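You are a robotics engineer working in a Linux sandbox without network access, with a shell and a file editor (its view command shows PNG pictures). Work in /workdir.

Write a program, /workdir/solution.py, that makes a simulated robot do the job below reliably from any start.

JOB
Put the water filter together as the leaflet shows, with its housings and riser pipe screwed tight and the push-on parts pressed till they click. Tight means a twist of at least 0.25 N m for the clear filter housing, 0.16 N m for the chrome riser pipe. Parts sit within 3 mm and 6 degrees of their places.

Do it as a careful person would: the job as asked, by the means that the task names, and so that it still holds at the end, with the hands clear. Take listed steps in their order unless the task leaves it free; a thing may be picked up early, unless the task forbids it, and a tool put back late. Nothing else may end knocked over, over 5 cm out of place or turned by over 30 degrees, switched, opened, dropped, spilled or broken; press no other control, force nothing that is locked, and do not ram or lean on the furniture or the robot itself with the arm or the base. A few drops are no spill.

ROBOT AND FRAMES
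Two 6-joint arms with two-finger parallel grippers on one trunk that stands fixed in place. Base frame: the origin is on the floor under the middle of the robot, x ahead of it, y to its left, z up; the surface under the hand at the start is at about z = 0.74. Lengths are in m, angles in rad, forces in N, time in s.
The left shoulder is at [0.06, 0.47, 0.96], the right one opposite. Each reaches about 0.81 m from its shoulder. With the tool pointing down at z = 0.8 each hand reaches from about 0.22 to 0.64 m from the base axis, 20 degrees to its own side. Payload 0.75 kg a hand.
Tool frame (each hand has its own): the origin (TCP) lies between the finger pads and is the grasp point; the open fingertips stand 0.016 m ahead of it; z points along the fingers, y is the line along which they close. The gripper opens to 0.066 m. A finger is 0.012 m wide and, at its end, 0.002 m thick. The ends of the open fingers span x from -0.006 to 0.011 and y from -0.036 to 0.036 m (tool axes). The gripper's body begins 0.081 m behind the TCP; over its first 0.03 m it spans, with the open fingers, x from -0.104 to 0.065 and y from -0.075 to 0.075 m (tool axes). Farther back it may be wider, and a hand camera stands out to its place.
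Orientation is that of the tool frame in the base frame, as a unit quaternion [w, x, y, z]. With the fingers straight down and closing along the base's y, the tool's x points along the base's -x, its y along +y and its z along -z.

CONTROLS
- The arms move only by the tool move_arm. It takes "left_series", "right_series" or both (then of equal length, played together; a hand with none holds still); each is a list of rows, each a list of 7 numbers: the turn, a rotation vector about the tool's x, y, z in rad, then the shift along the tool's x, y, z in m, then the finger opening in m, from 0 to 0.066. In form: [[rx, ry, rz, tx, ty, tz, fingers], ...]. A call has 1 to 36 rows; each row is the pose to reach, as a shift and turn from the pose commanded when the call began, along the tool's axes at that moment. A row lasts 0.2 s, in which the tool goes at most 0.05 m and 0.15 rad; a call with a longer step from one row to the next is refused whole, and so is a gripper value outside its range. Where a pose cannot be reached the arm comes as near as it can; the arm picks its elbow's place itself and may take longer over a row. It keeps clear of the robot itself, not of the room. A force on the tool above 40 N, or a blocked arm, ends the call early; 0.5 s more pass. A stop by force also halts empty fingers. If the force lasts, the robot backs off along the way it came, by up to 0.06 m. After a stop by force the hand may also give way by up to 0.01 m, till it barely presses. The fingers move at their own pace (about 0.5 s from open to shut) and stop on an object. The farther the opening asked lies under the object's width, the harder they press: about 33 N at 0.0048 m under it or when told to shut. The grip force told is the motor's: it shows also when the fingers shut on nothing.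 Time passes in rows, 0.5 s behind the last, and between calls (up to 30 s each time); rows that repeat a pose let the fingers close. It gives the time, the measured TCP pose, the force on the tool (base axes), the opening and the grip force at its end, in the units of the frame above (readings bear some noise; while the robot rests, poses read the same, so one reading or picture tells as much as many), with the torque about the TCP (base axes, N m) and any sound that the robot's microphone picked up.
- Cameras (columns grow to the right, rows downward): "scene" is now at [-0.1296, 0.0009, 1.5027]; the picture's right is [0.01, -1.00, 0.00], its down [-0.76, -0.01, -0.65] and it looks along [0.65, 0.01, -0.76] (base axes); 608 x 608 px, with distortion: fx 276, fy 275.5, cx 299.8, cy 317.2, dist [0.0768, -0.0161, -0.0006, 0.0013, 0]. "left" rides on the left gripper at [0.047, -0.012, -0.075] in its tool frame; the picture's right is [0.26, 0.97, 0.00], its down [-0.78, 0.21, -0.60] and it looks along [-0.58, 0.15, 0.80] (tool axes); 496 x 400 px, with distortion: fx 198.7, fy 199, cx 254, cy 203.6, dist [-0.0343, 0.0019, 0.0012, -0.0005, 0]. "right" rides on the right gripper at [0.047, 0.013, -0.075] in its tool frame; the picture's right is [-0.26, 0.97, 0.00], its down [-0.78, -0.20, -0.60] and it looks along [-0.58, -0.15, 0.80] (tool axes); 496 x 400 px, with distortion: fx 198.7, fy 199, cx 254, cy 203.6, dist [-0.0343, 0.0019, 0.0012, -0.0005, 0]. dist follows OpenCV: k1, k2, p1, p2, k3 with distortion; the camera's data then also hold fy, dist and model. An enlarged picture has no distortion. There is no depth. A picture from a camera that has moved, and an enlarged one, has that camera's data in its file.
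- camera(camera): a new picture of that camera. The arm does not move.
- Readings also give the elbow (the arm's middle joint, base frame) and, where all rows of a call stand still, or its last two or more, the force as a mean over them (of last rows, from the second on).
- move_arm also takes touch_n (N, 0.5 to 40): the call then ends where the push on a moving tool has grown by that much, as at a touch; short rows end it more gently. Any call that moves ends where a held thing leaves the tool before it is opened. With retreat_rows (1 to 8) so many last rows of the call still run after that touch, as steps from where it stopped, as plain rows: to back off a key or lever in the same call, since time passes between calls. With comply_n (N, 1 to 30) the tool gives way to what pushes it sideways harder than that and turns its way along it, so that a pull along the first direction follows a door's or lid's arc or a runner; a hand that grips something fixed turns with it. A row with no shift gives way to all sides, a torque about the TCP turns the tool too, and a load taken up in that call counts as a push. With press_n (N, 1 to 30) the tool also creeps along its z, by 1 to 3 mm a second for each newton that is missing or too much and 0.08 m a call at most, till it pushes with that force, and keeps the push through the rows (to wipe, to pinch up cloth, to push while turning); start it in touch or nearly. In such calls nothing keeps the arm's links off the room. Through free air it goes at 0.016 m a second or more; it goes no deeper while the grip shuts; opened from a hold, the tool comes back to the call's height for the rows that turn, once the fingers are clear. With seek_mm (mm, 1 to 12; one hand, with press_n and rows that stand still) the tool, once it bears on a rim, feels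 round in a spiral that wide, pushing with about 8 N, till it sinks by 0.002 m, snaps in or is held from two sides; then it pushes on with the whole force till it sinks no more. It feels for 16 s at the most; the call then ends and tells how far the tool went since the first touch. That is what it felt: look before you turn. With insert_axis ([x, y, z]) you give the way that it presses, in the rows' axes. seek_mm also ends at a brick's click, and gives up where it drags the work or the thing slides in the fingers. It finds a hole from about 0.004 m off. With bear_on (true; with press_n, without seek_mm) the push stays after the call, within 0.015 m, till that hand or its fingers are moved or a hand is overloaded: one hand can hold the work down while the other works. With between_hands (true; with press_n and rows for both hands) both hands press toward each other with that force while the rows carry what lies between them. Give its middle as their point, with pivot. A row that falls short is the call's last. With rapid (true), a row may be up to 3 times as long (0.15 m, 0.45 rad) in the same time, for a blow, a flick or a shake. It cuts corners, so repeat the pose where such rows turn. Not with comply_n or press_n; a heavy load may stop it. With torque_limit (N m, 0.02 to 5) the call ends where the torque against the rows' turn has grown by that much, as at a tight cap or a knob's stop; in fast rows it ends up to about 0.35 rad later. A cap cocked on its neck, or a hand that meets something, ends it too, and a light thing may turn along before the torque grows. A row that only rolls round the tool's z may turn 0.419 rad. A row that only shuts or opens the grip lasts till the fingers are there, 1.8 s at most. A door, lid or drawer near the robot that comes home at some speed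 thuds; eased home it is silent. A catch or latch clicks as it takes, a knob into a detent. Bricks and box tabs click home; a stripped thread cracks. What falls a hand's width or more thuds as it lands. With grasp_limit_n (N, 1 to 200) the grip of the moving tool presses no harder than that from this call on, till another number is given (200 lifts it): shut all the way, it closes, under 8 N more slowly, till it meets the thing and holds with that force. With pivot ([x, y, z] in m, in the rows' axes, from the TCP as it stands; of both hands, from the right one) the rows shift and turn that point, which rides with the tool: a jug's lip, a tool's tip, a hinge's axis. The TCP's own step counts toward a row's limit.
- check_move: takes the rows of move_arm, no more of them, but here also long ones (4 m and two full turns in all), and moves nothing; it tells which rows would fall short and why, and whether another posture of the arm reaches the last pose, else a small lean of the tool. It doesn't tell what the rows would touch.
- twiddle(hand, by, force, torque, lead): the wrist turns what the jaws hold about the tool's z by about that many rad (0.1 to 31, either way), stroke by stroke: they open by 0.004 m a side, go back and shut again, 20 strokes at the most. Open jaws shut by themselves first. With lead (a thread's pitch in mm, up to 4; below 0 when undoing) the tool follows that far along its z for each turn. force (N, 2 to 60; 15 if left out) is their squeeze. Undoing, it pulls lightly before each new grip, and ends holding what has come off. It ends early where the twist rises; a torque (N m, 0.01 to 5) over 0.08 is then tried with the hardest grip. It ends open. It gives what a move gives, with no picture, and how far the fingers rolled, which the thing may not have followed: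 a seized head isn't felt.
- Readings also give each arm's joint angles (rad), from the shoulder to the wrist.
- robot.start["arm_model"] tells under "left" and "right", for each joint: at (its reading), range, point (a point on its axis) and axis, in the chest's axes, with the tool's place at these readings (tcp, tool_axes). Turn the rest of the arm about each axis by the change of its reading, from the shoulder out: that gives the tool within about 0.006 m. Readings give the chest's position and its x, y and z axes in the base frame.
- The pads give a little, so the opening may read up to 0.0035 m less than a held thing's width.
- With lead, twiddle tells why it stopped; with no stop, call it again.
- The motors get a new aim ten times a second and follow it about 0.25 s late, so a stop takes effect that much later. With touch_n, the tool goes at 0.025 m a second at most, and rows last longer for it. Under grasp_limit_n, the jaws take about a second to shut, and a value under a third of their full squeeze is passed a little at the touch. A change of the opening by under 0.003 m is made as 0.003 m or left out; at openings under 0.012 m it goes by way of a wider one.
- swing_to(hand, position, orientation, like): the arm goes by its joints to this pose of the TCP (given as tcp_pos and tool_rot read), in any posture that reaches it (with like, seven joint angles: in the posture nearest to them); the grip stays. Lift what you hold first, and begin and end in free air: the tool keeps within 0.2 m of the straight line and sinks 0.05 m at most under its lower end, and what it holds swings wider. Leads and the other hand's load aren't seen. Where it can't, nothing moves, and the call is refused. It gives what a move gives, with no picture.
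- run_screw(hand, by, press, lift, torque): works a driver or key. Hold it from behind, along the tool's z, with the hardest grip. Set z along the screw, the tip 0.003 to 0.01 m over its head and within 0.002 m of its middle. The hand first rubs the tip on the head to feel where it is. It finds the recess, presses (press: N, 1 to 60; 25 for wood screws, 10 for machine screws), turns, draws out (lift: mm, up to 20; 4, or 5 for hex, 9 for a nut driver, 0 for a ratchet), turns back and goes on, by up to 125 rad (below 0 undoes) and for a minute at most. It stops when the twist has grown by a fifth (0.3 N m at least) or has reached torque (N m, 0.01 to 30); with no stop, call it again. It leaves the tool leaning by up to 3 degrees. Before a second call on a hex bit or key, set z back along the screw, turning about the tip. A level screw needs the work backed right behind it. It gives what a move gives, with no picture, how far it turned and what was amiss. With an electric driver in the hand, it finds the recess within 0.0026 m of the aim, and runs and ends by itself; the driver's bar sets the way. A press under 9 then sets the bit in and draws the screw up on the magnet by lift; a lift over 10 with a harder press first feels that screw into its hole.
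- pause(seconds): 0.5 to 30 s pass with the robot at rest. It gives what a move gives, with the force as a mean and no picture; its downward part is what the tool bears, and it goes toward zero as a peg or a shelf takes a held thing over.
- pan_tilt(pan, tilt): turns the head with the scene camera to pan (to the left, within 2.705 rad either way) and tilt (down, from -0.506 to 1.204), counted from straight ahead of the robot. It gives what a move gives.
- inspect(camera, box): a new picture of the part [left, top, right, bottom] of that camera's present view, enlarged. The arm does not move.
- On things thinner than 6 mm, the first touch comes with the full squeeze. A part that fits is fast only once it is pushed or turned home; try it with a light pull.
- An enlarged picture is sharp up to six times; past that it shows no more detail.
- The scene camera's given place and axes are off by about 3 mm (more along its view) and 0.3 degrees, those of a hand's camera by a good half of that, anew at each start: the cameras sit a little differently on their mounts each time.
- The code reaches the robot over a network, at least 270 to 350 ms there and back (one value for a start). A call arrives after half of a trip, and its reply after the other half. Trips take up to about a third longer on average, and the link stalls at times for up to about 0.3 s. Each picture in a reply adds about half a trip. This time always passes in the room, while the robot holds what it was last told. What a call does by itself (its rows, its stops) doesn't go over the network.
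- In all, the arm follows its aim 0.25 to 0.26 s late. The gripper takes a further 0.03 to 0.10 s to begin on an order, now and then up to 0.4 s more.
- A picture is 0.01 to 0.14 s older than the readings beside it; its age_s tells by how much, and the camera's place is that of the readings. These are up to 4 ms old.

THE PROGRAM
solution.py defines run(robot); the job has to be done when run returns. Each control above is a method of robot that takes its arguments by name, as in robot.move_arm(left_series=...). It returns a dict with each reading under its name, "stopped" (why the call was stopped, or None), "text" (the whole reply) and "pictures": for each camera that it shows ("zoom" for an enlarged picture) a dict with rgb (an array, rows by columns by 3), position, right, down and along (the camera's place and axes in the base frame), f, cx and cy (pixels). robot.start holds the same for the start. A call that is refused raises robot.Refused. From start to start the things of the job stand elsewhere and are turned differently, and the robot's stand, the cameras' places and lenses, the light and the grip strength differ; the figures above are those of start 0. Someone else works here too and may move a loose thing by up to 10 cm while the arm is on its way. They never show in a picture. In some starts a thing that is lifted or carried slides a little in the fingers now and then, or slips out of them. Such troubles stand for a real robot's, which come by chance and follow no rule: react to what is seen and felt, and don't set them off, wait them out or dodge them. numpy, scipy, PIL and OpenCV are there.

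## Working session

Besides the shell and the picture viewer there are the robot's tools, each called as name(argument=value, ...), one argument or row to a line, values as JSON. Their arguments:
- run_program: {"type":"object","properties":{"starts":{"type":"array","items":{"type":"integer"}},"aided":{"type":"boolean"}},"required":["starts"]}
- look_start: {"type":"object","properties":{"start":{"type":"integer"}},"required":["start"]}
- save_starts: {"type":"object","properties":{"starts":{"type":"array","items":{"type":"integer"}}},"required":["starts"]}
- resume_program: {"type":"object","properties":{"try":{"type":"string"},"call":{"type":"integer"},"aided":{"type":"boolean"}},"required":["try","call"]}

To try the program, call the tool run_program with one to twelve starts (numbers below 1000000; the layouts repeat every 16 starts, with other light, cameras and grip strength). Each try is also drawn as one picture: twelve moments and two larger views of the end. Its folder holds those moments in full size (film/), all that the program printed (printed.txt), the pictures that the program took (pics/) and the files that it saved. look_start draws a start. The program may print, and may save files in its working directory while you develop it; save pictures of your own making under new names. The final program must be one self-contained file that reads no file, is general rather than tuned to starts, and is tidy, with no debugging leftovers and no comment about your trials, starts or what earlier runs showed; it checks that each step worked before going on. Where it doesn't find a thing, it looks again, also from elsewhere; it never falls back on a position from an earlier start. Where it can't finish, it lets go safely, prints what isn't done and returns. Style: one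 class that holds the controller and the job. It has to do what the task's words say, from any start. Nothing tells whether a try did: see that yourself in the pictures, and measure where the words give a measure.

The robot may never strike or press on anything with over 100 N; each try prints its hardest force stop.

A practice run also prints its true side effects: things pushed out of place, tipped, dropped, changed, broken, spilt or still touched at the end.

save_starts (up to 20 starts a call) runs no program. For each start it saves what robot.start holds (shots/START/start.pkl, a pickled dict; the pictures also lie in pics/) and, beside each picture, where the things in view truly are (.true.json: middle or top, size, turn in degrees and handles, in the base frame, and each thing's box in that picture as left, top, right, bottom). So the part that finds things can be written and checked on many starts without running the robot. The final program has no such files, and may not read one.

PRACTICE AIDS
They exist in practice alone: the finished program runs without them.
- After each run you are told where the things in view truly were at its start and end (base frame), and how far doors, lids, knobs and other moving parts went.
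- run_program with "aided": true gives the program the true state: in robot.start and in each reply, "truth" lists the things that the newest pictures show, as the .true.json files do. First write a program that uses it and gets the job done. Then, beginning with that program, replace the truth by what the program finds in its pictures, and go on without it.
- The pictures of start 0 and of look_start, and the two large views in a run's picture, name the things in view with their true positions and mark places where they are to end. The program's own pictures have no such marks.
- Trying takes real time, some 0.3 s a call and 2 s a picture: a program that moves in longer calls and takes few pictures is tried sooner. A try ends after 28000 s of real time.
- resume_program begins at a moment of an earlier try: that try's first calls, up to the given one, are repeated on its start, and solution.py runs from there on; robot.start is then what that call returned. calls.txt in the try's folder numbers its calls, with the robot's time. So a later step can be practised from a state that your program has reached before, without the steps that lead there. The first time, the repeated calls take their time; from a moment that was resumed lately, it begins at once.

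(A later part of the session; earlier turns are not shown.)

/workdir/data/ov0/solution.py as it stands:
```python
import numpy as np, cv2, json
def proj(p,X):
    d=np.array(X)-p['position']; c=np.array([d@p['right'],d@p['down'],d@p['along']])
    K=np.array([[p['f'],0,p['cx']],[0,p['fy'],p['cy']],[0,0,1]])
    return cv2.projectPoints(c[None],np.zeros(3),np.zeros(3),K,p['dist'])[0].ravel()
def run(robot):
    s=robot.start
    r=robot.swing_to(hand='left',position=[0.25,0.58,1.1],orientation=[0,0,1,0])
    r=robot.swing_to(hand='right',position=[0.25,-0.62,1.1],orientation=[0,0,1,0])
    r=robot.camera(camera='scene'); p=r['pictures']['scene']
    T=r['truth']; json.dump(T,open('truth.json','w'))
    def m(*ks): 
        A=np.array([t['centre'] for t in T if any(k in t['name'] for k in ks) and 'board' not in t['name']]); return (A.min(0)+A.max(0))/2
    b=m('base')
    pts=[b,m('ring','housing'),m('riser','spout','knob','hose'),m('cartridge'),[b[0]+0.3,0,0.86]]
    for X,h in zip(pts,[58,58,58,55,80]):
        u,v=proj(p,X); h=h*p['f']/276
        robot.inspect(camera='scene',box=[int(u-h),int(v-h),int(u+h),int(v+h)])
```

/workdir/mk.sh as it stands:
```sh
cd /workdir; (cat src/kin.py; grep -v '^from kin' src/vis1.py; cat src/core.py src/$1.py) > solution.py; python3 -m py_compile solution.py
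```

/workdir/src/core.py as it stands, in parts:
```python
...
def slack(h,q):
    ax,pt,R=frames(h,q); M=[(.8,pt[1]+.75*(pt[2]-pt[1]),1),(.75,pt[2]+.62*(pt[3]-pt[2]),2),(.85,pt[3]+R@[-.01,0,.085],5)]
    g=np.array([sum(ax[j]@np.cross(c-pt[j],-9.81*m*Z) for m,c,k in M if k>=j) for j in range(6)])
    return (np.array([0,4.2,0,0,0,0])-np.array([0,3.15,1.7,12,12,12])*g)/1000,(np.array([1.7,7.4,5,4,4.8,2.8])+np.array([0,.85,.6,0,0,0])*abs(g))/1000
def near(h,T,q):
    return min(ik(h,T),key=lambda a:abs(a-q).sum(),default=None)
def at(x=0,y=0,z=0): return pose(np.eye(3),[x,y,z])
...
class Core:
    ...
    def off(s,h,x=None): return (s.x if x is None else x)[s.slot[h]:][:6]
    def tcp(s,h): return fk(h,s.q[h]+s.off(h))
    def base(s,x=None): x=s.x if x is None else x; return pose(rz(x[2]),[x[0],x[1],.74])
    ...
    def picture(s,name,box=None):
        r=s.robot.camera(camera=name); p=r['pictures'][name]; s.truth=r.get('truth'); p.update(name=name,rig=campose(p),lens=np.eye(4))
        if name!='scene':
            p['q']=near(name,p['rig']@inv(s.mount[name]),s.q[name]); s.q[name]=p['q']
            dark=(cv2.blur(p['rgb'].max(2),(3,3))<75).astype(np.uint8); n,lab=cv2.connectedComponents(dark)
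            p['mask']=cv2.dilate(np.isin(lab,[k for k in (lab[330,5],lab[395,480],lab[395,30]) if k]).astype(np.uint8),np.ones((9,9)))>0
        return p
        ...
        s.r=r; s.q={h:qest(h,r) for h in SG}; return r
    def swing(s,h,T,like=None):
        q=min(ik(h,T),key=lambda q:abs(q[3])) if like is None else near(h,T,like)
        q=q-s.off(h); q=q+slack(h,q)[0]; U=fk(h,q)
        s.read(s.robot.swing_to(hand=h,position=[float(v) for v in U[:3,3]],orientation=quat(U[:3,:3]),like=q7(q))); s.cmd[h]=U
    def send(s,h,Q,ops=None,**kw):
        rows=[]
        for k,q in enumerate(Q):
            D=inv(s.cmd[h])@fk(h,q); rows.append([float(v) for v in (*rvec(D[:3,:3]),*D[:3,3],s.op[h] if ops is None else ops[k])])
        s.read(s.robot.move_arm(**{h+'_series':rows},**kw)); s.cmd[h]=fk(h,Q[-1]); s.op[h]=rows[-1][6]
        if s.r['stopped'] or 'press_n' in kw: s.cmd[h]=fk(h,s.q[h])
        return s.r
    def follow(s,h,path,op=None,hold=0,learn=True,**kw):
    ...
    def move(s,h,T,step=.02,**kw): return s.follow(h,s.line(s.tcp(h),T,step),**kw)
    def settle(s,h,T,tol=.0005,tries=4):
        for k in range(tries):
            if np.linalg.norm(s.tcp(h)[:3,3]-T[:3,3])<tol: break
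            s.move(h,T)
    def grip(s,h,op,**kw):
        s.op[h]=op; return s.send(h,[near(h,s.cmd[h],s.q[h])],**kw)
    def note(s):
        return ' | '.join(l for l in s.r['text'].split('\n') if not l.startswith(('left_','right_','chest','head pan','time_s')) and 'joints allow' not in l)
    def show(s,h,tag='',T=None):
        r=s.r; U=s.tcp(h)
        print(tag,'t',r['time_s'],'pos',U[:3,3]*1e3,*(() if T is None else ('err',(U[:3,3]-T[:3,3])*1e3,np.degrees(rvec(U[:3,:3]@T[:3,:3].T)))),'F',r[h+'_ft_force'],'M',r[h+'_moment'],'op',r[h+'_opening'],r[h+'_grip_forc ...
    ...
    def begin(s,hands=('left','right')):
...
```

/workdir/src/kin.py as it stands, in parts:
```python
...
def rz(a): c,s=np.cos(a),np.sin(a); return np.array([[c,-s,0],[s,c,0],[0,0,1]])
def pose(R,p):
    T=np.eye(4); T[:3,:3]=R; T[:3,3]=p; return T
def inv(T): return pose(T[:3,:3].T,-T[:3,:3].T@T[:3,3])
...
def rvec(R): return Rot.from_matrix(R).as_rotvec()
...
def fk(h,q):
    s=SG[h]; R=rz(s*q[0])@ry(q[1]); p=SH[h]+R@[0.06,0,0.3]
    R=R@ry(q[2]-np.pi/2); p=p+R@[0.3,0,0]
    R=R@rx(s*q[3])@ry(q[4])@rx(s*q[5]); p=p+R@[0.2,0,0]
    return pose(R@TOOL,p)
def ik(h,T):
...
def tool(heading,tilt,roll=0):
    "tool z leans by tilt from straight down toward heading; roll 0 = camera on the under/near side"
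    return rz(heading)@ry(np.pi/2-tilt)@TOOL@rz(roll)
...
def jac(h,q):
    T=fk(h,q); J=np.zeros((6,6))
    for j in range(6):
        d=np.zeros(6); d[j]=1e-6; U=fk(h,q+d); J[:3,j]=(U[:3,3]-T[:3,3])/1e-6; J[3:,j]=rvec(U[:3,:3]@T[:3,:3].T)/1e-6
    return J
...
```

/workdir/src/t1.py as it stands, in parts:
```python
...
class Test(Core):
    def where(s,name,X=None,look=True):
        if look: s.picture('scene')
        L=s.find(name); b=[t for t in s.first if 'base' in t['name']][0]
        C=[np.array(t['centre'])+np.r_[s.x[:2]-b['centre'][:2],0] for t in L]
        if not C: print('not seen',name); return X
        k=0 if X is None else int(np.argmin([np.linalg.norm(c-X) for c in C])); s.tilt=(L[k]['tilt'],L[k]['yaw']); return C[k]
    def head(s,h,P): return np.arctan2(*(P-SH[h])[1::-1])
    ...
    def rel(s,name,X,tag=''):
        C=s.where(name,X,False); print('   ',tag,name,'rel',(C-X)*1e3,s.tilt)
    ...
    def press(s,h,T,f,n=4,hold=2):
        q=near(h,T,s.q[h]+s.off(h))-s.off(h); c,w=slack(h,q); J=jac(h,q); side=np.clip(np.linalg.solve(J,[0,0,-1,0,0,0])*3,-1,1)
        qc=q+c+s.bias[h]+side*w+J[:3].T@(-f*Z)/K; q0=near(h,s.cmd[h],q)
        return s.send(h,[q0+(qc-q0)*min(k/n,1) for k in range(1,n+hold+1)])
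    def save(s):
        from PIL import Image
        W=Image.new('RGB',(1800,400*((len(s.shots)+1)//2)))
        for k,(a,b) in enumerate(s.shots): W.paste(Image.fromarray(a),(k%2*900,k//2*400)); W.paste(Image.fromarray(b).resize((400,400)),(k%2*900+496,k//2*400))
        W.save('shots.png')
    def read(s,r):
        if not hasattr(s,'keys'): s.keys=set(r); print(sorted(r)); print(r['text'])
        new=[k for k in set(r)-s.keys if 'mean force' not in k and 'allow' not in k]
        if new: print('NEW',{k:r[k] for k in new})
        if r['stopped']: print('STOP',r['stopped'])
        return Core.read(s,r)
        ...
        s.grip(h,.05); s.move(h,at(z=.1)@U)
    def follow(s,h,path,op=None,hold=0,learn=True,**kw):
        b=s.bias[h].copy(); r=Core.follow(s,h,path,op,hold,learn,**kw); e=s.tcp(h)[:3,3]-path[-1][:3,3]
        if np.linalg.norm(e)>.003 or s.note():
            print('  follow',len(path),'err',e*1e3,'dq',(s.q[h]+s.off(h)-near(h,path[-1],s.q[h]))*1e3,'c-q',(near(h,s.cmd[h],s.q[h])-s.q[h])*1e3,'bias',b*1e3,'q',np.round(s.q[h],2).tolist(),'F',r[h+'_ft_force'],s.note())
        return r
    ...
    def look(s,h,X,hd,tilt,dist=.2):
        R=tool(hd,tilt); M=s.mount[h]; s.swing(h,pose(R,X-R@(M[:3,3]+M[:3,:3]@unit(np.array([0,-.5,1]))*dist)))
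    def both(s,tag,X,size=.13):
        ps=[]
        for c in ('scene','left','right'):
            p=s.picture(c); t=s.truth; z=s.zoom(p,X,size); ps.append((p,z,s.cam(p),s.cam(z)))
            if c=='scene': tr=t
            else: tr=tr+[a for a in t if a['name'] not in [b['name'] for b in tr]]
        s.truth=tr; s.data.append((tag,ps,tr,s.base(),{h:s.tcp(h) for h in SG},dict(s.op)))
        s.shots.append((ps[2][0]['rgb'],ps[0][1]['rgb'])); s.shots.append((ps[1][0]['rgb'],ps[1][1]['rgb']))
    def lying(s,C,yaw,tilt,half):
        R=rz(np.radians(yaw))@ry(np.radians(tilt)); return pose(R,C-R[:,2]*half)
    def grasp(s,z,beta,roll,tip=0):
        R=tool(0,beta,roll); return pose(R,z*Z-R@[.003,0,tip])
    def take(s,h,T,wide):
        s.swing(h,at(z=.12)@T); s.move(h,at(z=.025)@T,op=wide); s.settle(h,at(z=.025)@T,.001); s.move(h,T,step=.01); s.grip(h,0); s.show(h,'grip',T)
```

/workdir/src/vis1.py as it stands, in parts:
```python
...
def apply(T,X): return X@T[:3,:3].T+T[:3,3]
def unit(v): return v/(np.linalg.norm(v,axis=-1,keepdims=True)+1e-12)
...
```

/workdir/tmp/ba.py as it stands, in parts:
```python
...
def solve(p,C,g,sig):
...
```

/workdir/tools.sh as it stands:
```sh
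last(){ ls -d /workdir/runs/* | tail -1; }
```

run_program(
  starts=[6],
  aided=true,
)

```text
start 6: the program crashed; ended at 109 s after 73 calls; force stops 0; side effects: none; picture: runs/020_start6/film.png
truly, at the start (base frame, m): white filter base middle [0.372, 0.029, 0.764], turned -112.0 degrees; red seal ring middle [0.299, 0.423, 0.757], turned 88.0 degrees; white sediment cartridge middle [0.485, -0.203, 0.788], turned 96.0 degrees; red seal ring middle [0.297, 0.345, 0.757], turned 88.0 degrees; black carbon cartridge middle [0.583, -0.177, 0.78], turned 4.0 degrees; red seal ring middle [0.294, 0.267, 0.757], turned 88.0 degrees; green mineral cartridge middle [0.508, -0.128, 0.78], turned -63.0 degrees; clear filter housing middle [0.429, 0.419, 0.793], turned 88.0 degrees; clear filter housing middle [0.427, 0.341, 0.793], turned 88.0 degrees; clear filter housing middle [0.424, 0.263, 0.793], turned 88.0 degrees; chrome riser pipe middle [0.328, -0.297, 0.759], turned 53.0 degrees; chrome swivel spout middle [0.383, -0.248, 0.757], turned -38.0 degrees; blue tap knob middle [0.375, -0.395, 0.756], turned 9.0 degrees; orange hose connector middle [0.399, -0.307, 0.757], turned 154.0 degrees; beige cartridge board middle [0.359, -0.293, 0.751], turned -89.0 degrees; green housing board middle [0.367, 0.343, 0.747], turned -92.0 degrees
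truly, at the end (base frame, m): white filter base middle [0.372, 0.029, 0.764], turned -112.0 degrees; red seal ring middle [0.299, 0.423, 0.757], turned 88.0 degrees; white sediment cartridge middle [0.485, -0.203, 0.788], turned 96.0 degrees; red seal ring middle [0.297, 0.345, 0.757], turned 88.0 degrees; black carbon cartridge middle [0.583, -0.177, 0.78], turned 4.0 degrees; red seal ring middle [0.294, 0.267, 0.757], turned 88.0 degrees; green mineral cartridge middle [0.508, -0.128, 0.78], turned -63.0 degrees; clear filter housing middle [0.429, 0.419, 0.793], turned 88.0 degrees; clear filter housing middle [0.424, 0.263, 0.793], turned 88.0 degrees; chrome riser pipe middle [0.32, -0.099, 0.819], turned -34.0 degrees; chrome swivel spout middle [0.383, -0.248, 0.757], turned -38.0 degrees; blue tap knob middle [0.375, -0.395, 0.756], turned 9.0 degrees; orange hose connector middle [0.397, -0.31, 0.757], turned -119.0 degrees; beige cartridge board middle [0.359, -0.293, 0.751], turned -89.0 degrees; green housing board middle [0.367, 0.343, 0.747], turned -92.0 degrees
1, 2.4] M [-0.27, -0.16, -0.07] op 0.0144 33.1 
     riser rel [-0.4 -0.   9. ] (1, -95.0)
down t 76.6 pos [ 314.4 -109.6  833.2] err [-0.   0.   9.4] [0.2 0.2 0.1] F [-0.6, -3.6, 7.0] M [0.1, 0.11, 0.31] op 0.0148 33.4 
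     riser rel [-0.4 -0.   6. ] (0, -96.0)
  follow 2 err [0.3 0.3 5. ] dq [ -2.4 -12.8   1.2 -12.5   4.4   8.1] c-q [ 3.9  8.1 -2.  14.6 -5.7 -7.5] bias [-0.2 -2.8 -3.2 -3.5  0.   3.4] q [0.75, 0.34, 2.24, 1.81, 0.44, 0.81] F [-8.8, -13.8, 19.3] 
down t 78.2 pos [ 314.7 -109.3  832.8] err [0.3 0.3 9. ] [ 0.4 -0.3  0.3] F [-8.8, -13.8, 19.3] M [-0.11, -0.08, 0.07] op 0.0148 32.6 
     riser rel [-0.4 -0.   6. ] (0, -96.0)
    released riser rel [-0.4 -0.   6. ] (0, -95.0)
  follow 20 err [-2.2 -2.7  0.4] dq [ 1.1 -3.7  4.8 -1.3 10.9 -8.9] c-q [ -1.6  -2.6 -21.3   1.5  -3.9  10.8] bias [ 1.2 -0.3 -3.7  1.7  3.7 -0.9] q [0.96, 0.5, 1.63, 0.01, 0.98, -0.01] F [-8.9, -13.5, 2.7] 
stroke0 t 101.4 pos [ 316.1 -100.2  834.9] F [-8.9, -13.5, 2.7] M [0.18, -0.29, 0.12] op 0.0148 33.0 
     riser rel [-0.4 -0.   5. ] (0, 116.0)
stroke0 t 106.7 pos [ 315.5 -102.2  834.4] F [6.2, 8.4, -2.3] M [-0.29, 0.24, 0.03] op 0.0148 32.7 
     riser rel [-0.4 -0.   5. ] (0, -33.0)
Traceback (most recent call last):
  File "solution.py", line 368, in run
    s.follow(h,[V(a,.065) for a in np.linspace(a0,-2.6,40)[4:]] if k else [V(-2.6,.065)]*2,rapid=True); s.settle(h,V(-2.6,.065),.001,2); s.grip(h,0)
    ~~~~~~~~^^^^^^^^^^^^^^^^^^^^^^^^^^^^^^^^^^^^^^^^^^^^^^^^^^^^^^^^^^^^^^^^^^^^^^^^^^^^^^^^^^^^^^^^^^
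  File "solution.py", line 325, in follow
    b=s.bias[h].copy(); r=Core.follow(s,h,path,op,hold,learn,**kw); e=s.tcp(h)[:3,3]-path[-1][:3,3]
                          ~~~~~~~~~~~^^^^^^^^^^^^^^^^^^^^^^^^^^^^^
  File "solution.py", line 246, in follow
    s.send(h,Q+Q[-1:]*hold,**kw)
    ~~~~~~^^^^^^^^^^^^^^^^^^^^^^
  File "solution.py", line 238, in send
    s.read(s.robot.move_arm(**{h+'_series':rows},**kw)); s.cmd[h]=fk(h,Q[-1]); s.op[h]=rows[-1][6]
           ~~~~~~~~~~~~~~~~^^^^^^^^^^^^^^^^^^^^^^^^^^^
Refused: row 1 steps farther than a row can; nothing moved
```

```bash
cd /workdir; cat >> src/t1.py <<'EOF'
    def insert(s,h,name,P,G,W,c,zs,fs,wide=.035,hover=.022):
        "P part pose, G grasp, W seated pose, c centre in part frame"
        s.take(h,P@G,wide); T=s.tcp(h); G=inv(P)@T; s.move(h,at(z=.18)@T); s.swing(h,at(z=.08)@W@G); s.move(h,at(z=hover)@W@G); s.settle(h,at(z=hover)@W@G)
        C=apply(W,np.array(c)); s.both(name,C); s.rel(name,C+hover*Z,'hover')
        e=s.where(name,None,False)-C; W=at(-e[0],-e[1],0)@W; s.settle(h,at(z=hover)@W@G)
        for z in zs: s.move(h,at(z=z)@W@G,step=.004,learn=False); s.show(h,'down',W@G); s.picture('left'); s.rel(name,C)
        for f in fs:
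            U=s.tcp(h); s.press(h,at(z=U[2,3]-(W@G)[2,3])@W@G,f); s.show(h,'f%d'%f,W@G); s.picture('left'); s.rel(name,C)
        s.press(h,s.tcp(h),0); s.grip(h,wide); s.move(h,s.tcp(h)@at(z=-.05)); s.both(name+'2',C); s.rel(name,C,'released'); s.move(h,at(z=.08)@s.tcp(h))
def run(robot):
    import sys,traceback
    s=Test(robot); s.shots=[]; s.data=[]; sys.stdout=open('log.txt','w',buffering=1)
    try: test(s,robot)
    except Exception: print(traceback.format_exc()[-900:])
    if s.shots: s.save()
    pickle.dump(s.data,open('data.pkl','wb')); pickle.dump((s.x,s.P,s.first,s.mount),open('state.pkl','wb'))
EOF
cat > src/exp15b.py <<'EOF'
def test(s,robot):
        s.begin(); h='right'
        S=apply(s.base(),np.array([.138,0,.03])); s.look('left',S+.05*Z,-1.1,.9,.25)
        P=s.lying(s.where('riser'),54,96,.044); s.insert(h,'riser',P,s.grasp(.05,.8,np.pi,.008),pose(rz(s.head(h,S)+.45),S),[0,0,.044],(.012,.005),())
        hd=s.head(h,S); V=lambda a,z: pose(tool(hd,0,a),S+z*Z-tool(hd,0,a)@[.003,0,0])
        s.swing(h,V(-2.6,.15)); s.move(h,V(-2.6,.065),op=.03)
        for k in range(6):
            s.grip(h,.03)
            if k: s.follow(h,[V(a,.065) for a in np.linspace(2.6,-2.6,17)[1:]],rapid=True)
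            s.settle(h,V(-2.6,.065),.001,2); s.grip(h,0)
            for seg in range(2):
                s.follow(h,[V(-2.6+2.6*(seg+j/20),.065-.0005*(seg+j/20)) for j in range(1,21)],learn=False); s.show(h,'stroke%d'%k); s.picture('left'); s.rel('riser',S+.044*Z)
        s.grip(h,.03); s.move(h,at(z=.08)@s.tcp(h)); s.both('riser3',S+.05*Z); s.rel('riser',S+.044*Z,'end')
        B=s.base(); P=s.lying(np.zeros(3),-127,90,0); ax=P[:3,2]; arm=np.array([np.cos(np.radians(-37)),np.sin(np.radians(-37)),-.12]); arm=unit(arm-ax*(arm@ax))
        R=np.column_stack([np.cross(-arm,ax),-arm,ax]); c=np.array([0,-.024,.0185]); P=pose(R,s.where('spout')-R@c)
        G=pose(rz(np.pi),[0,0,0])@s.grasp(.007,.8,np.pi,.006); print('tool z',(P@G)[:3,2]*100)
        s.insert(h,'spout',P,G,B@at(.138,0,.03+.075),c,(.012,.008,.004),(5,10,15,20,25),.04)
        S=apply(B,np.array([.138,0,.131])); X=s.where('knob'); P=pose(rz(s.head(h,X)),X-.008*Z)
        s.insert(h,'knob',P,s.grasp(.010,.4,0,.008),pose(rz(s.head(h,S)),S),[0,0,.008],(.012,.008,.004),(5,10,15,20,25),.04)
        S=apply(B,np.array([-.136,0,.033])); s.look('left',S+.03*Z,-.8,.8,.2)
        P=s.lying(s.where('connector'),154,90,.0215); s.insert(h,'connector',P,s.grasp(.018,.8,np.pi,.008),pose(rz(s.head(h,S)+.15),S),[0,0,.0215],(.012,.008,.004),(5,10,15,20,25))
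EOF
cat src/t1.py src/exp15b.py > src/exp15.py; bash mk.sh exp15
```

```text
(no output)
```

run_program(
  starts=[6],
  aided=true,
)

```text
start 6: the program ran to its end; ended at 218 s after 125 calls; force stops 0; side effects: filter spout is still touched; picture: runs/021_start6/film.png
truly, at the start (base frame, m): white filter base middle [0.372, 0.029, 0.764], turned -112.0 degrees; red seal ring middle [0.299, 0.423, 0.757], turned 88.0 degrees; white sediment cartridge middle [0.485, -0.203, 0.788], turned 96.0 degrees; red seal ring middle [0.297, 0.345, 0.757], turned 88.0 degrees; black carbon cartridge middle [0.583, -0.177, 0.78], turned 4.0 degrees; red seal ring middle [0.294, 0.267, 0.757], turned 88.0 degrees; green mineral cartridge middle [0.508, -0.128, 0.78], turned -63.0 degrees; clear filter housing middle [0.429, 0.419, 0.793], turned 88.0 degrees; clear filter housing middle [0.427, 0.341, 0.793], turned 88.0 degrees; clear filter housing middle [0.424, 0.263, 0.793], turned 88.0 degrees; chrome riser pipe middle [0.328, -0.297, 0.759], turned 53.0 degrees; chrome swivel spout middle [0.383, -0.248, 0.757], turned -38.0 degrees; blue tap knob middle [0.375, -0.395, 0.756], turned 9.0 degrees; orange hose connector middle [0.399, -0.307, 0.757], turned 154.0 degrees; beige cartridge board middle [0.359, -0.293, 0.751], turned -89.0 degrees; green housing board middle [0.367, 0.343, 0.747], turned -92.0 degrees
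truly, at the end (base frame, m): white filter base middle [0.373, 0.032, 0.764], turned -112.0 degrees; red seal ring middle [0.299, 0.423, 0.757], turned 88.0 degrees; white sediment cartridge middle [0.485, -0.203, 0.788], turned 96.0 degrees; red seal ring middle [0.297, 0.345, 0.757], turned 88.0 degrees; black carbon cartridge middle [0.583, -0.177, 0.78], turned 4.0 degrees; red seal ring middle [0.294, 0.267, 0.757], turned 88.0 degrees; green mineral cartridge middle [0.508, -0.128, 0.78], turned -63.0 degrees; clear filter housing middle [0.429, 0.419, 0.793], turned 88.0 degrees; clear filter housing middle [0.427, 0.341, 0.793], turned 88.0 degrees; clear filter housing middle [0.424, 0.263, 0.793], turned 88.0 degrees; chrome riser pipe middle [0.322, -0.096, 0.814], turned -81.0 degrees; chrome swivel spout middle [0.383, -0.248, 0.935], turned -35.0 degrees; blue tap knob middle [0.375, -0.395, 0.756], turned 9.0 degrees; orange hose connector middle [0.397, -0.31, 0.757], turned -119.0 degrees; beige cartridge board middle [0.359, -0.293, 0.751], turned -89.0 degrees; green housing board middle [0.367, 0.343, 0.747], turned -92.0 degrees
```

```bash
cd /workdir; . tools.sh; grep -v '^sight' $(last)/log.txt | sed -n '24,200p' | grep -v '^  follow' | cut -c1-200 | sed 's/pos \[[^]]*\] //'
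```

```text
grip t 53.6 err [-0.1 -0.2  0.8] [-0.2  0.3 -0.1] F [-1.0, -0.7, 7.5] M [-0.23, 0.14, 0.08] op 0.0148 32.9 
    hover riser rel [ 1.6  0.  -4. ] (2, -93.0)
down t 75.5 err [ 1.7  0.3 13.6] [ 0.4 -0.1 -0.7] F [-1.0, -1.7, 6.4] M [-0.15, 0.06, 0.01] op 0.0144 33.1 
     riser rel [ 0.6  1.  10. ] (1, -93.0)
down t 77.4 err [1.2 0.2 8.6] [ 0.6 -0.3 -0. ] F [-8.1, -14.1, 15.6] M [-0.22, -0.04, 0.11] op 0.0148 33.4 
     riser rel [0.6 0.  6. ] (0, -92.0)
    released riser rel [-0.4  0.   6. ] (0, -92.0)
stroke0 t 101.2 F [-4.9, -7.4, -0.3] M [-0.2, 0.02, 0.07] op 0.0148 33.4 
     riser rel [-0.4  0.   5. ] (0, 119.0)
stroke0 t 106.7 F [2.4, 2.0, -4.0] M [0.16, -0.18, 0.09] op 0.0148 32.6 
     riser rel [-0.4  0.   5. ] (0, -30.0)
stroke1 t 119.7 F [-5.1, -6.9, 4.5] M [-0.32, 0.07, 0.1] op 0.0148 33.2 
     riser rel [-0.4  0.   4. ] (0, -179.0)
stroke1 t 125.0 F [2.7, 2.8, -3.2] M [0.08, -0.06, 0.02] op 0.0148 33.2 
     riser rel [-0.4  0.   4. ] (0, 32.0)
stroke2 t 139.2 F [-10.1, -13.1, 3.6] M [0.12, -0.25, 0.08] op 0.0148 33.1 
     riser rel [-0.4  0.   3. ] (0, -115.0)
stroke2 t 144.5 F [5.6, 7.4, -8.1] M [-0.06, 0.18, -0.03] op 0.0148 32.8 
     riser rel [-0.4  0.   2. ] (0, 96.0)
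stroke3 t 156.3 F [-8.1, -11.0, 5.3] M [-0.14, -0.08, 0.07] op 0.0148 32.7 
     riser rel [-0.4  0.   2. ] (0, -51.0)
stroke3 t 161.6 F [5.0, 6.9, 0.0] M [0.03, 0.04, 0.05] op 0.0148 32.6 
     riser rel [-0.4  0.   1. ] (0, 162.0)
stroke4 t 174.6 F [-7.9, -11.3, 1.8] M [0.28, -0.18, 0.0] op 0.0148 32.8 
     riser rel [-0.4  0.   1. ] (0, 13.0)
stroke4 t 179.9 F [6.0, 9.2, -3.5] M [-0.23, 0.21, 0.15] op 0.0148 33.2 
     riser rel [-0.4  0.  -0. ] (0, -81.0)
stroke5 t 193.0 F [-2.7, -6.0, 0.9] M [-0.05, 0.07, 0.22] op 0.0148 33.1 
     riser rel [-0.4  0.  -0. ] (0, -81.0)
stroke5 t 198.3 F [-3.6, -9.3, 6.7] M [0.17, -0.06, 0.29] op 0.0078 33.1 
     riser rel [ 1.6  3.  -0. ] (0, -81.0)
    end riser rel [ 1.6  3.  -0. ] (0, -81.0)
tool z [ 35.1  60.8 -71.2]
grip t 214.9 err [2.8 1.6 2.7] [ 0.6 -0.7  0.1] F [-6.8, -4.6, 9.6] M [0.16, -0.22, -0.13] op 0.0229 33.0 
,.04)
    ~~~~~~~~^^^^^^^^^^^^^^^^^^^^^^^^^^^^^^^^^^^^^^^^^^^^^^^^^^^^^^^^^^^^^^^^^^^^^^^^^^^^
  File "solution.py", line 357, in insert
    s.take(h,P@G,wide); T=s.tcp(h); G=inv(P)@T; s.move(h,at(z=.18)@T); s.swing(h,at(z=.08)@W@G); s.move(h,at(z=hover)@W@G); s.settle(h,at(z=hover)@W@G)
                                                                       ~~~~~~~^^^^^^^^^^^^^^^^^
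  File "solution.py", line 233, in swing
    s.read(s.robot.swing_to(hand=h,position=[float(v) for v in U[:3,3]],orientation=quat(U[:3,:3]),like=q7(q))); s.cmd[h]=U
           ~~~~~~~~~~~~~~~~^^^^^^^^^^^^^^^^^^^^^^^^^^^^^^^^^^^^^^^^^^^^^^^^^^^^^^^^^^^^^^^^^^^^^^^^^^^^^^^^^^^
           ~~~~~~~~~~~~^^
Refused: it found no way there; nothing moved
```

```bash
cd /workdir
python3 - <<'EOF'
s=open('/workdir/src/t1.py').read()
s=s.replace("def run(robot):","""    def swing(s,h,T,like=None):
        q0=near(h,s.cmd[h],s.q[h]); q=min(ik(h,T),key=lambda q:abs(q[3]))-s.off(h); q=q+slack(h,q)[0]; u=np.linspace(0,1,200); P=[fk(h,q0+(q-q0)*k) for k in u]
        d=np.r_[0,np.cumsum([max(np.linalg.norm(a[:3,3]-b[:3,3])/.04,np.linalg.norm(rvec(a[:3,:3].T@b[:3,:3]))/.13) for a,b in zip(P,P[1:])])]
        Q=[q0+(q-q0)*k for k in np.interp(np.linspace(0,d[-1],int(d[-1])+2),d,u)[1:]]
        for k in range(0,len(Q),36): s.send(h,Q[k:k+36])
        if abs(s.q[h]-q).max()>.06: print('swing off',np.round(q,2).tolist(),np.round(s.q[h],2).tolist(),s.note())
    def twist(s,h,T,tau):
        q=near(h,T,s.q[h]+s.off(h))-s.off(h); c,w=slack(h,q); J=jac(h,q); side=np.clip(np.linalg.solve(J,[0,0,0,0,0,-1])*3,-1,1)
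        qc=q+c+s.bias[h]+side*w+J[3:].T@(-tau*Z)/K; q0=near(h,s.cmd[h],q)
        return s.send(h,[q0+(qc-q0)*min(k/3,1) for k in range(1,5)])
def run(robot):""")
open('/workdir/src/t1.py','w').write(s)
s=open('/workdir/src/exp15b.py').read()
a=s.index("        for k in range(6):"); b=s.index("        s.grip(h,.03); s.move(h,at(z=.08)@s.tcp(h)); s.both('riser3'")
s=s[:a]+"""        for k in range(6):
            s.grip(h,.03); a0=s.q[h][5]
            if k: s.follow(h,[V(a,.065) for a in np.linspace(2.6,-2.6,17)[1:]],rapid=True)
            s.settle(h,V(-2.6,.065),.001,2); s.grip(h,0)
            s.follow(h,[V(-2.6+5.2*j/20,.065-.0012*j/20) for j in range(1,21)],learn=False,torque_limit=.1); r=s.r; s.show(h,'stroke%d'%k); s.picture('left'); s.rel('riser',S+.044*Z)
            if r['stopped']: break
        s.grip(h,.04); s.move(h,at(z=.08)@s.tcp(h)); T=pose(rz(hd+.5),S)@s.grasp(.009,.75,0,.006); s.swing(h,at(z=.05)@T@at(z=-.06)); s.move(h,T@at(z=-.03)); s.move(h,T); s.settle(h,T); s.grip(h,0); s.show(h,'nut',T)
        for tau in (.1,.2,.3,.3,.3,.4,.4,.5,0):
            U=s.tcp(h); a=np.arctan2(*U[[1,0],1])-np.arctan2(*T[[1,0],1]); s.twist(h,pose(rz(a),S)@at(*-S)@T,tau); s.show(h,'tau%.1f'%tau,T); s.picture('left'); s.rel('riser',S+.044*Z)
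        s.grip(h,.04); s.move(h,T@at(z=-.04))
"""+s[b:]
open('/workdir/src/exp15b.py','w').write(s)
EOF
cat src/t1.py src/exp15b.py > src/exp15.py; bash mk.sh exp15
```

```text
(no output)
```

run_program(
  starts=[6],
  aided=true,
)

```text
start 6: the program ran to its end; ended at 134 s after 71 calls; force stops 0; side effects: filter riser is still touched; picture: runs/022_start6/film.png
truly, at the start (base frame, m): white filter base middle [0.372, 0.029, 0.764], turned -112.0 degrees; red seal ring middle [0.299, 0.423, 0.757], turned 88.0 degrees; white sediment cartridge middle [0.485, -0.203, 0.788], turned 96.0 degrees; red seal ring middle [0.297, 0.345, 0.757], turned 88.0 degrees; black carbon cartridge middle [0.583, -0.177, 0.78], turned 4.0 degrees; red seal ring middle [0.294, 0.267, 0.757], turned 88.0 degrees; green mineral cartridge middle [0.508, -0.128, 0.78], turned -63.0 degrees; clear filter housing middle [0.429, 0.419, 0.793], turned 88.0 degrees; clear filter housing middle [0.427, 0.341, 0.793], turned 88.0 degrees; clear filter housing middle [0.424, 0.263, 0.793], turned 88.0 degrees; chrome riser pipe middle [0.328, -0.297, 0.759], turned 53.0 degrees; chrome swivel spout middle [0.383, -0.248, 0.757], turned -38.0 degrees; blue tap knob middle [0.375, -0.395, 0.756], turned 9.0 degrees; orange hose connector middle [0.399, -0.307, 0.757], turned 154.0 degrees; beige cartridge board middle [0.359, -0.293, 0.751], turned -89.0 degrees; green housing board middle [0.367, 0.343, 0.747], turned -92.0 degrees
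truly, at the end (base frame, m): white filter base middle [0.372, 0.029, 0.764], turned -112.0 degrees; red seal ring middle [0.299, 0.423, 0.757], turned 88.0 degrees; white sediment cartridge middle [0.485, -0.203, 0.788], turned 96.0 degrees; red seal ring middle [0.297, 0.345, 0.757], turned 88.0 degrees; black carbon cartridge middle [0.583, -0.177, 0.78], turned 4.0 degrees; red seal ring middle [0.294, 0.267, 0.757], turned 88.0 degrees; green mineral cartridge middle [0.508, -0.128, 0.78], turned -63.0 degrees; clear filter housing middle [0.429, 0.419, 0.793], turned 88.0 degrees; clear filter housing middle [0.424, 0.263, 0.793], turned 88.0 degrees; chrome riser pipe middle [0.32, -0.099, 0.82], turned -97.0 degrees; chrome swivel spout middle [0.383, -0.248, 0.757], turned -38.0 degrees; blue tap knob middle [0.375, -0.395, 0.756], turned 9.0 degrees; orange hose connector middle [0.397, -0.31, 0.757], turned -119.0 degrees; beige cartridge board middle [0.359, -0.293, 0.751], turned -89.0 degrees; green housing board middle [0.367, 0.343, 0.747], turned -92.0 degrees
```

```bash
cd /workdir; . tools.sh; grep -v '^sight' $(last)/log.txt | sed -n '24,200p' | grep -v '^  follow' | cut -c1-200 | sed 's/pos \[[^]]*\] //'
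```

```text
right cal [  1.    4.   -8.4 -15.7  41.9   0.3  -1.4   3.1   2.3   0.5   0.8   2.3] sd [2.5 3.2 4.1 3.8 2.1 5.4 1.6 2.6 2.8 0.6 0.6 1.1]
grip t 82.5 err [1.6 1.6 2.6] [ 0.2 -0.1 -0.1] F [-4.7, -3.4, 5.5] M [-0.07, 0.14, -0.08] op 0.0148 33.2 
    hover riser rel [ 1.5  1.  -3. ] (1, -98.0)
down t 105.2 err [ 0.1  0.1 13.5] [-0.1 -0.2  0.1] F [0.0, 0.5, 4.1] M [-0.27, -0.2, -0.05] op 0.0148 32.7 
     riser rel [-0.5  0.  10. ] (1, -98.0)
down t 107.1 err [0.  0.2 9.3] [ 0.3 -0.4  0.3] F [-1.8, -2.8, 9.3] M [-0.41, -0.07, -0.07] op 0.0148 33.5 
     riser rel [-0.5  0.   6. ] (0, -98.0)
    released riser rel [-0.5  0.   6. ] (0, -98.0)
ure('left'); s.rel('riser',S+.044*Z)
    ~~~~~~~~^^^^^^^^^^^^^^^^^^^^^^^^^^^^^^^^^^^^^^^^^^^^^^^^^^^^^^^^^^^^^^^^^^^^^^^^^^^^^^^^^^^^^^^
  File "solution.py", line 325, in follow
    b=s.bias[h].copy(); r=Core.follow(s,h,path,op,hold,learn,**kw); e=s.tcp(h)[:3,3]-path[-1][:3,3]
                          ~~~~~~~~~~~^^^^^^^^^^^^^^^^^^^^^^^^^^^^^
  File "solution.py", line 246, in follow
    s.send(h,Q+Q[-1:]*hold,**kw)
    ~~~~~~^^^^^^^^^^^^^^^^^^^^^^
  File "solution.py", line 238, in send
    s.read(s.robot.move_arm(**{h+'_series':rows},**kw)); s.cmd[h]=fk(h,Q[-1]); s.op[h]=rows[-1][6]
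           ~~~~~~~~~~~~~~~~^^^^^^^^^^^^^^^^^^^^^^^^^^^
           ~~~~~~~~~~~~^^
Refused: row 1 steps farther than a row can; nothing moved
```

```bash
cd /workdir; python3 - <<'EOF'
s=open('/workdir/src/core.py').read()
a=s.index("    def send("); b=s.index("    def follow(")
s=s[:a]+"""    def send(s,h,Q,**kw):
        k=3 if kw.get('rapid') else 1; q=near(h,s.cmd[h],Q[0]); A=s.cmd[h]; P=[]
        for n in Q:
            D=inv(A)@fk(h,n); m=int(max(np.linalg.norm(D[:3,3])/.046,np.linalg.norm(rvec(D[:3,:3]))/.14)/k)+1
            P+=[fk(h,q+(n-q)*j/m) for j in range(1,m+1)]; q=n; A=P[-1]
        for k in range(0,len(P),36):
            rows=[[float(v) for v in (*rvec(D[:3,:3]),*D[:3,3],s.op[h])] for D in inv(s.cmd[h])@np.array(P[k:k+36])]
            s.read(s.robot.move_arm(**{h+'_series':rows},**kw)); s.cmd[h]=P[k:k+36][-1]
            if s.r['stopped'] or 'press_n' in kw: s.cmd[h]=fk(h,s.q[h]); break
        return s.r
"""+s[b:]
open('/workdir/src/core.py','w').write(s)
s=open('/workdir/src/exp15b.py').read()
s=s.replace("learn=False,torque_limit=.1","learn=False,rapid=True,torque_limit=.1")
open('/workdir/src/exp15b.py','w').write(s)
EOF
cat src/t1.py src/exp15b.py > src/exp15.py; bash mk.sh exp15
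```

```text
(no output)
```

run_program(
  starts=[6],
  aided=true,
)

```text
start 6: the program ran to its end; ended at 452 s after 302 calls; force stops 0; side effects: none; picture: runs/023_start6/film.png
truly, at the start (base frame, m): white filter base middle [0.372, 0.029, 0.764], turned -112.0 degrees; red seal ring middle [0.299, 0.423, 0.757], turned 88.0 degrees; white sediment cartridge middle [0.485, -0.203, 0.788], turned 96.0 degrees; red seal ring middle [0.297, 0.345, 0.757], turned 88.0 degrees; black carbon cartridge middle [0.583, -0.177, 0.78], turned 4.0 degrees; red seal ring middle [0.294, 0.267, 0.757], turned 88.0 degrees; green mineral cartridge middle [0.508, -0.128, 0.78], turned -63.0 degrees; clear filter housing middle [0.429, 0.419, 0.793], turned 88.0 degrees; clear filter housing middle [0.427, 0.341, 0.793], turned 88.0 degrees; clear filter housing middle [0.424, 0.263, 0.793], turned 88.0 degrees; chrome riser pipe middle [0.328, -0.297, 0.759], turned 53.0 degrees; chrome swivel spout middle [0.383, -0.248, 0.757], turned -38.0 degrees; blue tap knob middle [0.375, -0.395, 0.756], turned 9.0 degrees; orange hose connector middle [0.399, -0.307, 0.757], turned 154.0 degrees; beige cartridge board middle [0.359, -0.293, 0.751], turned -89.0 degrees; green housing board middle [0.367, 0.343, 0.747], turned -92.0 degrees
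truly, at the end (base frame, m): white filter base middle [0.37, 0.028, 0.764], turned -112.0 degrees; red seal ring middle [0.299, 0.423, 0.757], turned 88.0 degrees; white sediment cartridge middle [0.485, -0.203, 0.788], turned 96.0 degrees; red seal ring middle [0.297, 0.345, 0.757], turned 88.0 degrees; black carbon cartridge middle [0.583, -0.177, 0.78], turned 4.0 degrees; red seal ring middle [0.294, 0.267, 0.757], turned 88.0 degrees; green mineral cartridge middle [0.508, -0.128, 0.78], turned -63.0 degrees; clear filter housing middle [0.429, 0.419, 0.793], turned 88.0 degrees; clear filter housing middle [0.427, 0.341, 0.793], turned 88.0 degrees; clear filter housing middle [0.424, 0.263, 0.793], turned 88.0 degrees; chrome riser pipe middle [0.32, -0.1, 0.814], turned -87.0 degrees; chrome swivel spout middle [0.297, -0.091, 0.865], turned -111.0 degrees; blue tap knob middle [0.267, -0.125, 0.748], turned 10.0 degrees; orange hose connector middle [0.421, 0.154, 0.794], turned -141.0 degrees; green housing board middle [0.367, 0.343, 0.747], turned -92.0 degrees; water filter leaflet middle [0.728, 0.128, 0.873], turned -77.0 degrees
```

```bash
cd /workdir; . tools.sh; grep -v '^sight' $(last)/log.txt | sed -n '31,200p' | grep -v '^  follow' | cut -c1-200 | sed 's/pos \[[^]]*\] //'
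```

```text
     riser rel [-0.3 -0.  11. ] (1, -98.0)
down t 107.4 err [0.4 0.  8.6] [ 0.5 -0.5  0.3] F [-0.9, -2.5, 8.2] M [-0.45, -0.1, -0.03] op 0.0148 33.7 
     riser rel [-0.3 -0.   6. ] (0, -98.0)
    released riser rel [-0.3 -0.   6. ] (0, -98.0)
stroke0 t 142.2 F [6.6, 9.2, -3.1] M [-0.3, 0.21, 0.02] op 0.0148 33.3 
     riser rel [-0.3 -0.   5. ] (0, -34.0)
stroke1 t 158.9 F [5.2, 7.6, -1.7] M [-0.35, 0.27, 0.08] op 0.0148 33.1 
     riser rel [-0.3 -0.   4. ] (0, 30.0)
stroke2 t 176.0 F [4.1, 6.3, -5.7] M [0.0, 0.11, -0.04] op 0.0148 33.2 
     riser rel [-0.3 -0.   2. ] (0, 95.0)
stroke3 t 190.3 F [3.2, 7.0, -6.4] M [0.11, 0.02, 0.0] op 0.0148 33.2 
     riser rel [-0.3 -0.   1. ] (0, 159.0)
stroke4 t 206.3 F [6.4, 9.3, -2.7] M [-0.23, 0.21, 0.11] op 0.0148 32.8 
     riser rel [-0.3 -0.  -0. ] (0, -86.0)
NEW {'stopped in row 3 (right hand)': 'the torque grew by the amount asked; the commanded pose is now the measured one'}
STOP stopped in row 3 (right hand): the torque grew by the amount asked; the commanded pose is now the measured one
stroke5 t 217.2 F [2.8, 5.7, 3.7] M [-0.23, 0.22, -0.17] op 0.0148 32.9 stopped in row 3 (right hand): the torque grew by the amount asked; the commanded pose is now the mea
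     riser rel [-0.3 -0.  -0. ] (0, -87.0)
nut t 233.8 err [-0.2  1.5  3.8] [ 0.3 -0.1  0.9] F [-1.8, -1.9, 6.5] M [0.3, -0.17, -0.22] op 0.0266 32.3 
tau0.1 t 235.4 err [-0.4  1.3  4. ] [0.1 0.  1.2] F [0.5, 4.4, -3.9] M [0.04, -0.33, -0.42] op 0.0266 32.9 
     riser rel [-0.3 -0.  -0. ] (0, -87.0)
tau0.2 t 237.5 err [-0.3  1.4  4. ] [0.1 0.1 1.2] F [2.0, 3.4, -2.9] M [-0.03, -0.27, -0.41] op 0.0266 32.8 
     riser rel [-0.3 -0.  -0. ] (0, -87.0)
tau0.3 t 239.6 err [-0.3  1.5  4. ] [0.2 0.  1.2] F [3.1, 4.6, -2.3] M [-0.29, -0.17, -0.07] op 0.0266 32.9 
     riser rel [-0.3 -0.  -0. ] (0, -87.0)
tau0.3 t 241.7 err [-0.3  1.2  4. ] [0.2 0.  1.3] F [2.7, 5.2, -2.3] M [-0.27, -0.2, -0.12] op 0.0266 33.6 
     riser rel [-0.3 -0.  -0. ] (0, -87.0)
tau0.3 t 243.9 err [-0.2  1.2  4.1] [0.3 0.1 1.2] F [4.0, 5.8, -2.8] M [-0.22, -0.2, -0.11] op 0.0266 33.1 
     riser rel [-0.3 -0.  -0. ] (0, -87.0)
tau0.4 t 246.0 err [-0.2  1.3  4.1] [0.2 0.2 1.2] F [3.3, 3.8, -5.6] M [0.36, -0.23, -0.1] op 0.0266 33.2 
     riser rel [-0.3 -0.  -0. ] (0, -87.0)
tau0.4 t 248.1 err [-0.2  1.3  4.1] [0.2 0.2 1.2] F [2.7, 4.4, -4.2] M [0.35, -0.17, -0.05] op 0.0266 32.8 
     riser rel [-0.3 -0.  -0. ] (0, -87.0)
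tau0.5 t 250.2 err [-0.2  1.3  4.1] [0.1 0.3 1.2] F [1.6, 6.3, -3.4] M [-0.21, -0.44, -0.26] op 0.0266 32.6 
     riser rel [-0.3 -0.  -0. ] (0, -87.0)
tau0.0 t 252.3 err [-0.2  1.4  4.1] [0.2 0.3 1.2] F [2.6, 4.7, -3.2] M [-0.07, -0.01, -0.26] op 0.0266 32.7 
     riser rel [-0.3 -0.  -0. ] (0, -87.0)
    end riser rel [-0.3 -0.  -0. ] (0, -87.0)
tool z [ 35.1  60.8 -71.2]
grip t 273.5 err [0.3 3.9 2.5] [0.4 0.  1.7] F [-5.2, -2.5, 6.8] M [-0.19, -0.03, -0.17] op 0.0229 33.7 
swing off [0.86, 0.02, 2.22, 1.08, 0.19, 1.84] [0.85, 0.01, 2.23, 1.16, 0.22, 1.74] 
    hover spout rel [-1.1  1.  -1.5] (4, -112.0)
down t 297.3 err [-4.2  1.2 12.9] [-0.1 -0.   1.8] F [0.7, 0.4, 2.9] M [-0.2, -0.08, -0.02] op 0.0229 33.0 
     spout rel [-1.1  1.  12.5] (3, -112.0)
down t 299.1 err [-3.3  0.6  8. ] [-0.3 -0.3  1.7] F [0.6, 0.6, 2.4] M [-0.1, -0.05, 0.06] op 0.0229 32.9 
     spout rel [-0.1  1.   7.5] (3, -112.0)
down t 301.0 err [-3.4  0.9  4. ] [-0.5 -0.3  1.6] F [1.2, 1.1, 2.9] M [-0.23, -0.09, -0.05] op 0.0226 33.2 
     spout rel [-0.1  1.   3.5] (4, -112.0)
f5 t 303.5 err [-3.9  0.4  2. ] [-0.5  0.2  1.7] F [1.4, 4.0, 3.0] M [-0.25, -0.13, -0.05] op 0.0226 33.1 
     spout rel [-1.1 -0.   2.5] (3, -112.0)
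f10 t 306.0 err [-3.4  0.9  1. ] [-0.1  0.1  1.5] F [-0.5, -1.6, 9.7] M [0.17, -0.06, 0.1] op 0.0226 32.3 
     spout rel [-0.1  1.   1.5] (3, -112.0)
NEW {'heard': 'snap'}
f15 t 308.5 err [-3.3  1.1 -0.1] [0.  0.2 1.3] F [-3.4, -2.4, 16.1] M [-0.17, -0.03, -0.1] op 0.0229 33.3 heard: snap
     spout rel [-0.1 -0.   1.5] (0, -112.0)
f20 t 311.0 err [-3.4  1.2 -0.5] [0.1 0.  1.2] F [-2.7, -0.3, 19.6] M [0.05, -0.03, -0.01] op 0.0229 32.8 
     spout rel [-0.1 -0.   1.5] (0, -112.0)
f25 t 313.5 err [-4.1 -0.5 -8.1] [-0.7  0.7  1.4] F [1.1, 6.5, 13.7] M [-0.08, 0.0, -0.15] op 0.0207 33.3 
     spout rel [-1.1 -1.   1.5] (0, -112.0)
    released spout rel [-1.1 -0.   1.5] (0, -112.0)
swing off [0.23, -0.16, 2.43, 0.02, 0.42, -0.0] [0.22, -0.14, 2.41, 0.09, 0.42, -0.09] 
NEW {'right hand out of reach, approached as far as the arm can': "row 5 (row 5: the arm can't take that pose from this posture; short by 0.005 m and 0.0 rad)"}
NEW {'right hand out of reach, approached as far as the arm can': "row 4 (row 4: the arm can't take that pose from this posture; short by 0.012 m and 0.07 rad)"}
grip t 339.1 err [-7.7  6.4  5.4] [0.6 3.7 2.3] F [0.3, -2.3, 3.4] M [0.07, 0.27, 0.1] op 0.0244 32.1 
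swing off [0.96, 0.09, 1.77, 0.06, 0.89, -0.06] [0.93, 0.12, 1.71, 0.13, 0.98, -0.13] 
    hover knob rel [-10.3   7.   14. ] (4, 46.0)
down t 360.7 err [-3.5  2.4 21.7] [-0.1  3.3  1.7] F [1.3, 0.6, 3.3] M [-0.16, 0.24, -0.03] op 0.0244 33.0 
     knob rel [-1.3 -0.  22. ] (4, 47.0)
down t 362.8 err [-4.8  2.6 16.8] [-0.4  3.1  1.7] F [2.0, 2.6, 3.4] M [-0.16, 0.23, -0.01] op 0.0244 32.6 
     knob rel [-2.3 -0.  18. ] (4, 47.0)
down t 364.9 err [-4.3  2.6 14.1] [-0.3  3.2  1.7] F [1.3, 1.4, 4.2] M [-0.14, 0.28, -0.01] op 0.0244 33.2 
     knob rel [-2.3 -0.  14. ] (4, 47.0)
f5 t 367.4 err [-6.7 -0.4 12. ] [-1.2  3.8  1.6] F [-2.1, -1.1, -1.7] M [0.28, -0.19, -0.06] op 0.0241 32.9 
     knob rel [-4.3 -3.  13. ] (5, 47.0)
f10 t 369.9 err [-7.2 -0.7 11.9] [-1.3  3.9  1.6] F [-2.6, -3.7, 3.1] M [0.27, -0.16, -0.08] op 0.0241 32.8 
     knob rel [-5.3 -4.  13. ] (5, 46.0)
f15 t 372.4 err [-7.1 -0.6 11.9] [-1.3  3.9  1.6] F [-0.9, -0.7, 10.3] M [-0.02, -0.08, 0.01] op 0.0241 32.8 
     knob rel [-5.3 -3.  13. ] (5, 46.0)
f20 t 374.9 err [-7.1 -1.  11.4] [-1.4  3.9  2. ] F [1.2, 1.5, 15.9] M [-0.13, -0.07, 0.06] op 0.0241 33.0 
     knob rel [-5.3 -4.  12. ] (3, 46.0)
f25 t 377.4 err [-7.9 -1.6  9.6] [-1.7  4.1  1.9] F [-1.7, -1.6, 17.1] M [0.24, -0.19, -0.04] op 0.0244 32.4 
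     knob rel [-6.3 -5.  12. ] (12, 44.0)
NEW {'heard': 'thud'}
    released knob rel [ -53.3  -26.  -131. ] (180, 10.0)
swing off [0.65, -0.01, 2.41, -1.06, -0.14, 0.96] [0.64, -0.01, 2.4, -1.13, -0.14, 1.05] 
swing off [0.81, 0.12, 2.27, -1.1, 0.8, 2.09] [0.8, 0.13, 2.22, -0.98, 0.81, 1.92] 
grip t 402.6 err [-8.7 -2.7  3.8] [-2.   3.6  1.6] F [-3.8, -1.8, 6.0] M [-0.12, -0.02, -0.14] op 0.0166 33.0 
swing off [1.01, 0.88, 0.95, 0.38, 0.44, 2.63] [1.0, 0.9, 0.9, 0.42, 0.53, 2.62] 
    hover connector rel [-16.9   0.9  -7.5] (2, -146.0)
down t 425.6 err [-7.6  0.5 14.2] [-0.5  2.7  0.8] F [1.3, 1.7, 2.6] M [-0.14, 0.17, 0.07] op 0.0166 32.4 
     connector rel [ 2.1  1.9 10.5] (2, -143.0)
down t 427.6 err [-8.9 -0.8  8. ] [-1.  3.  1.] F [0.8, 0.1, 4.4] M [-0.29, 0.23, 0.17] op 0.0166 33.1 
     connector rel [0.1 0.9 4.5] (2, -143.0)
```

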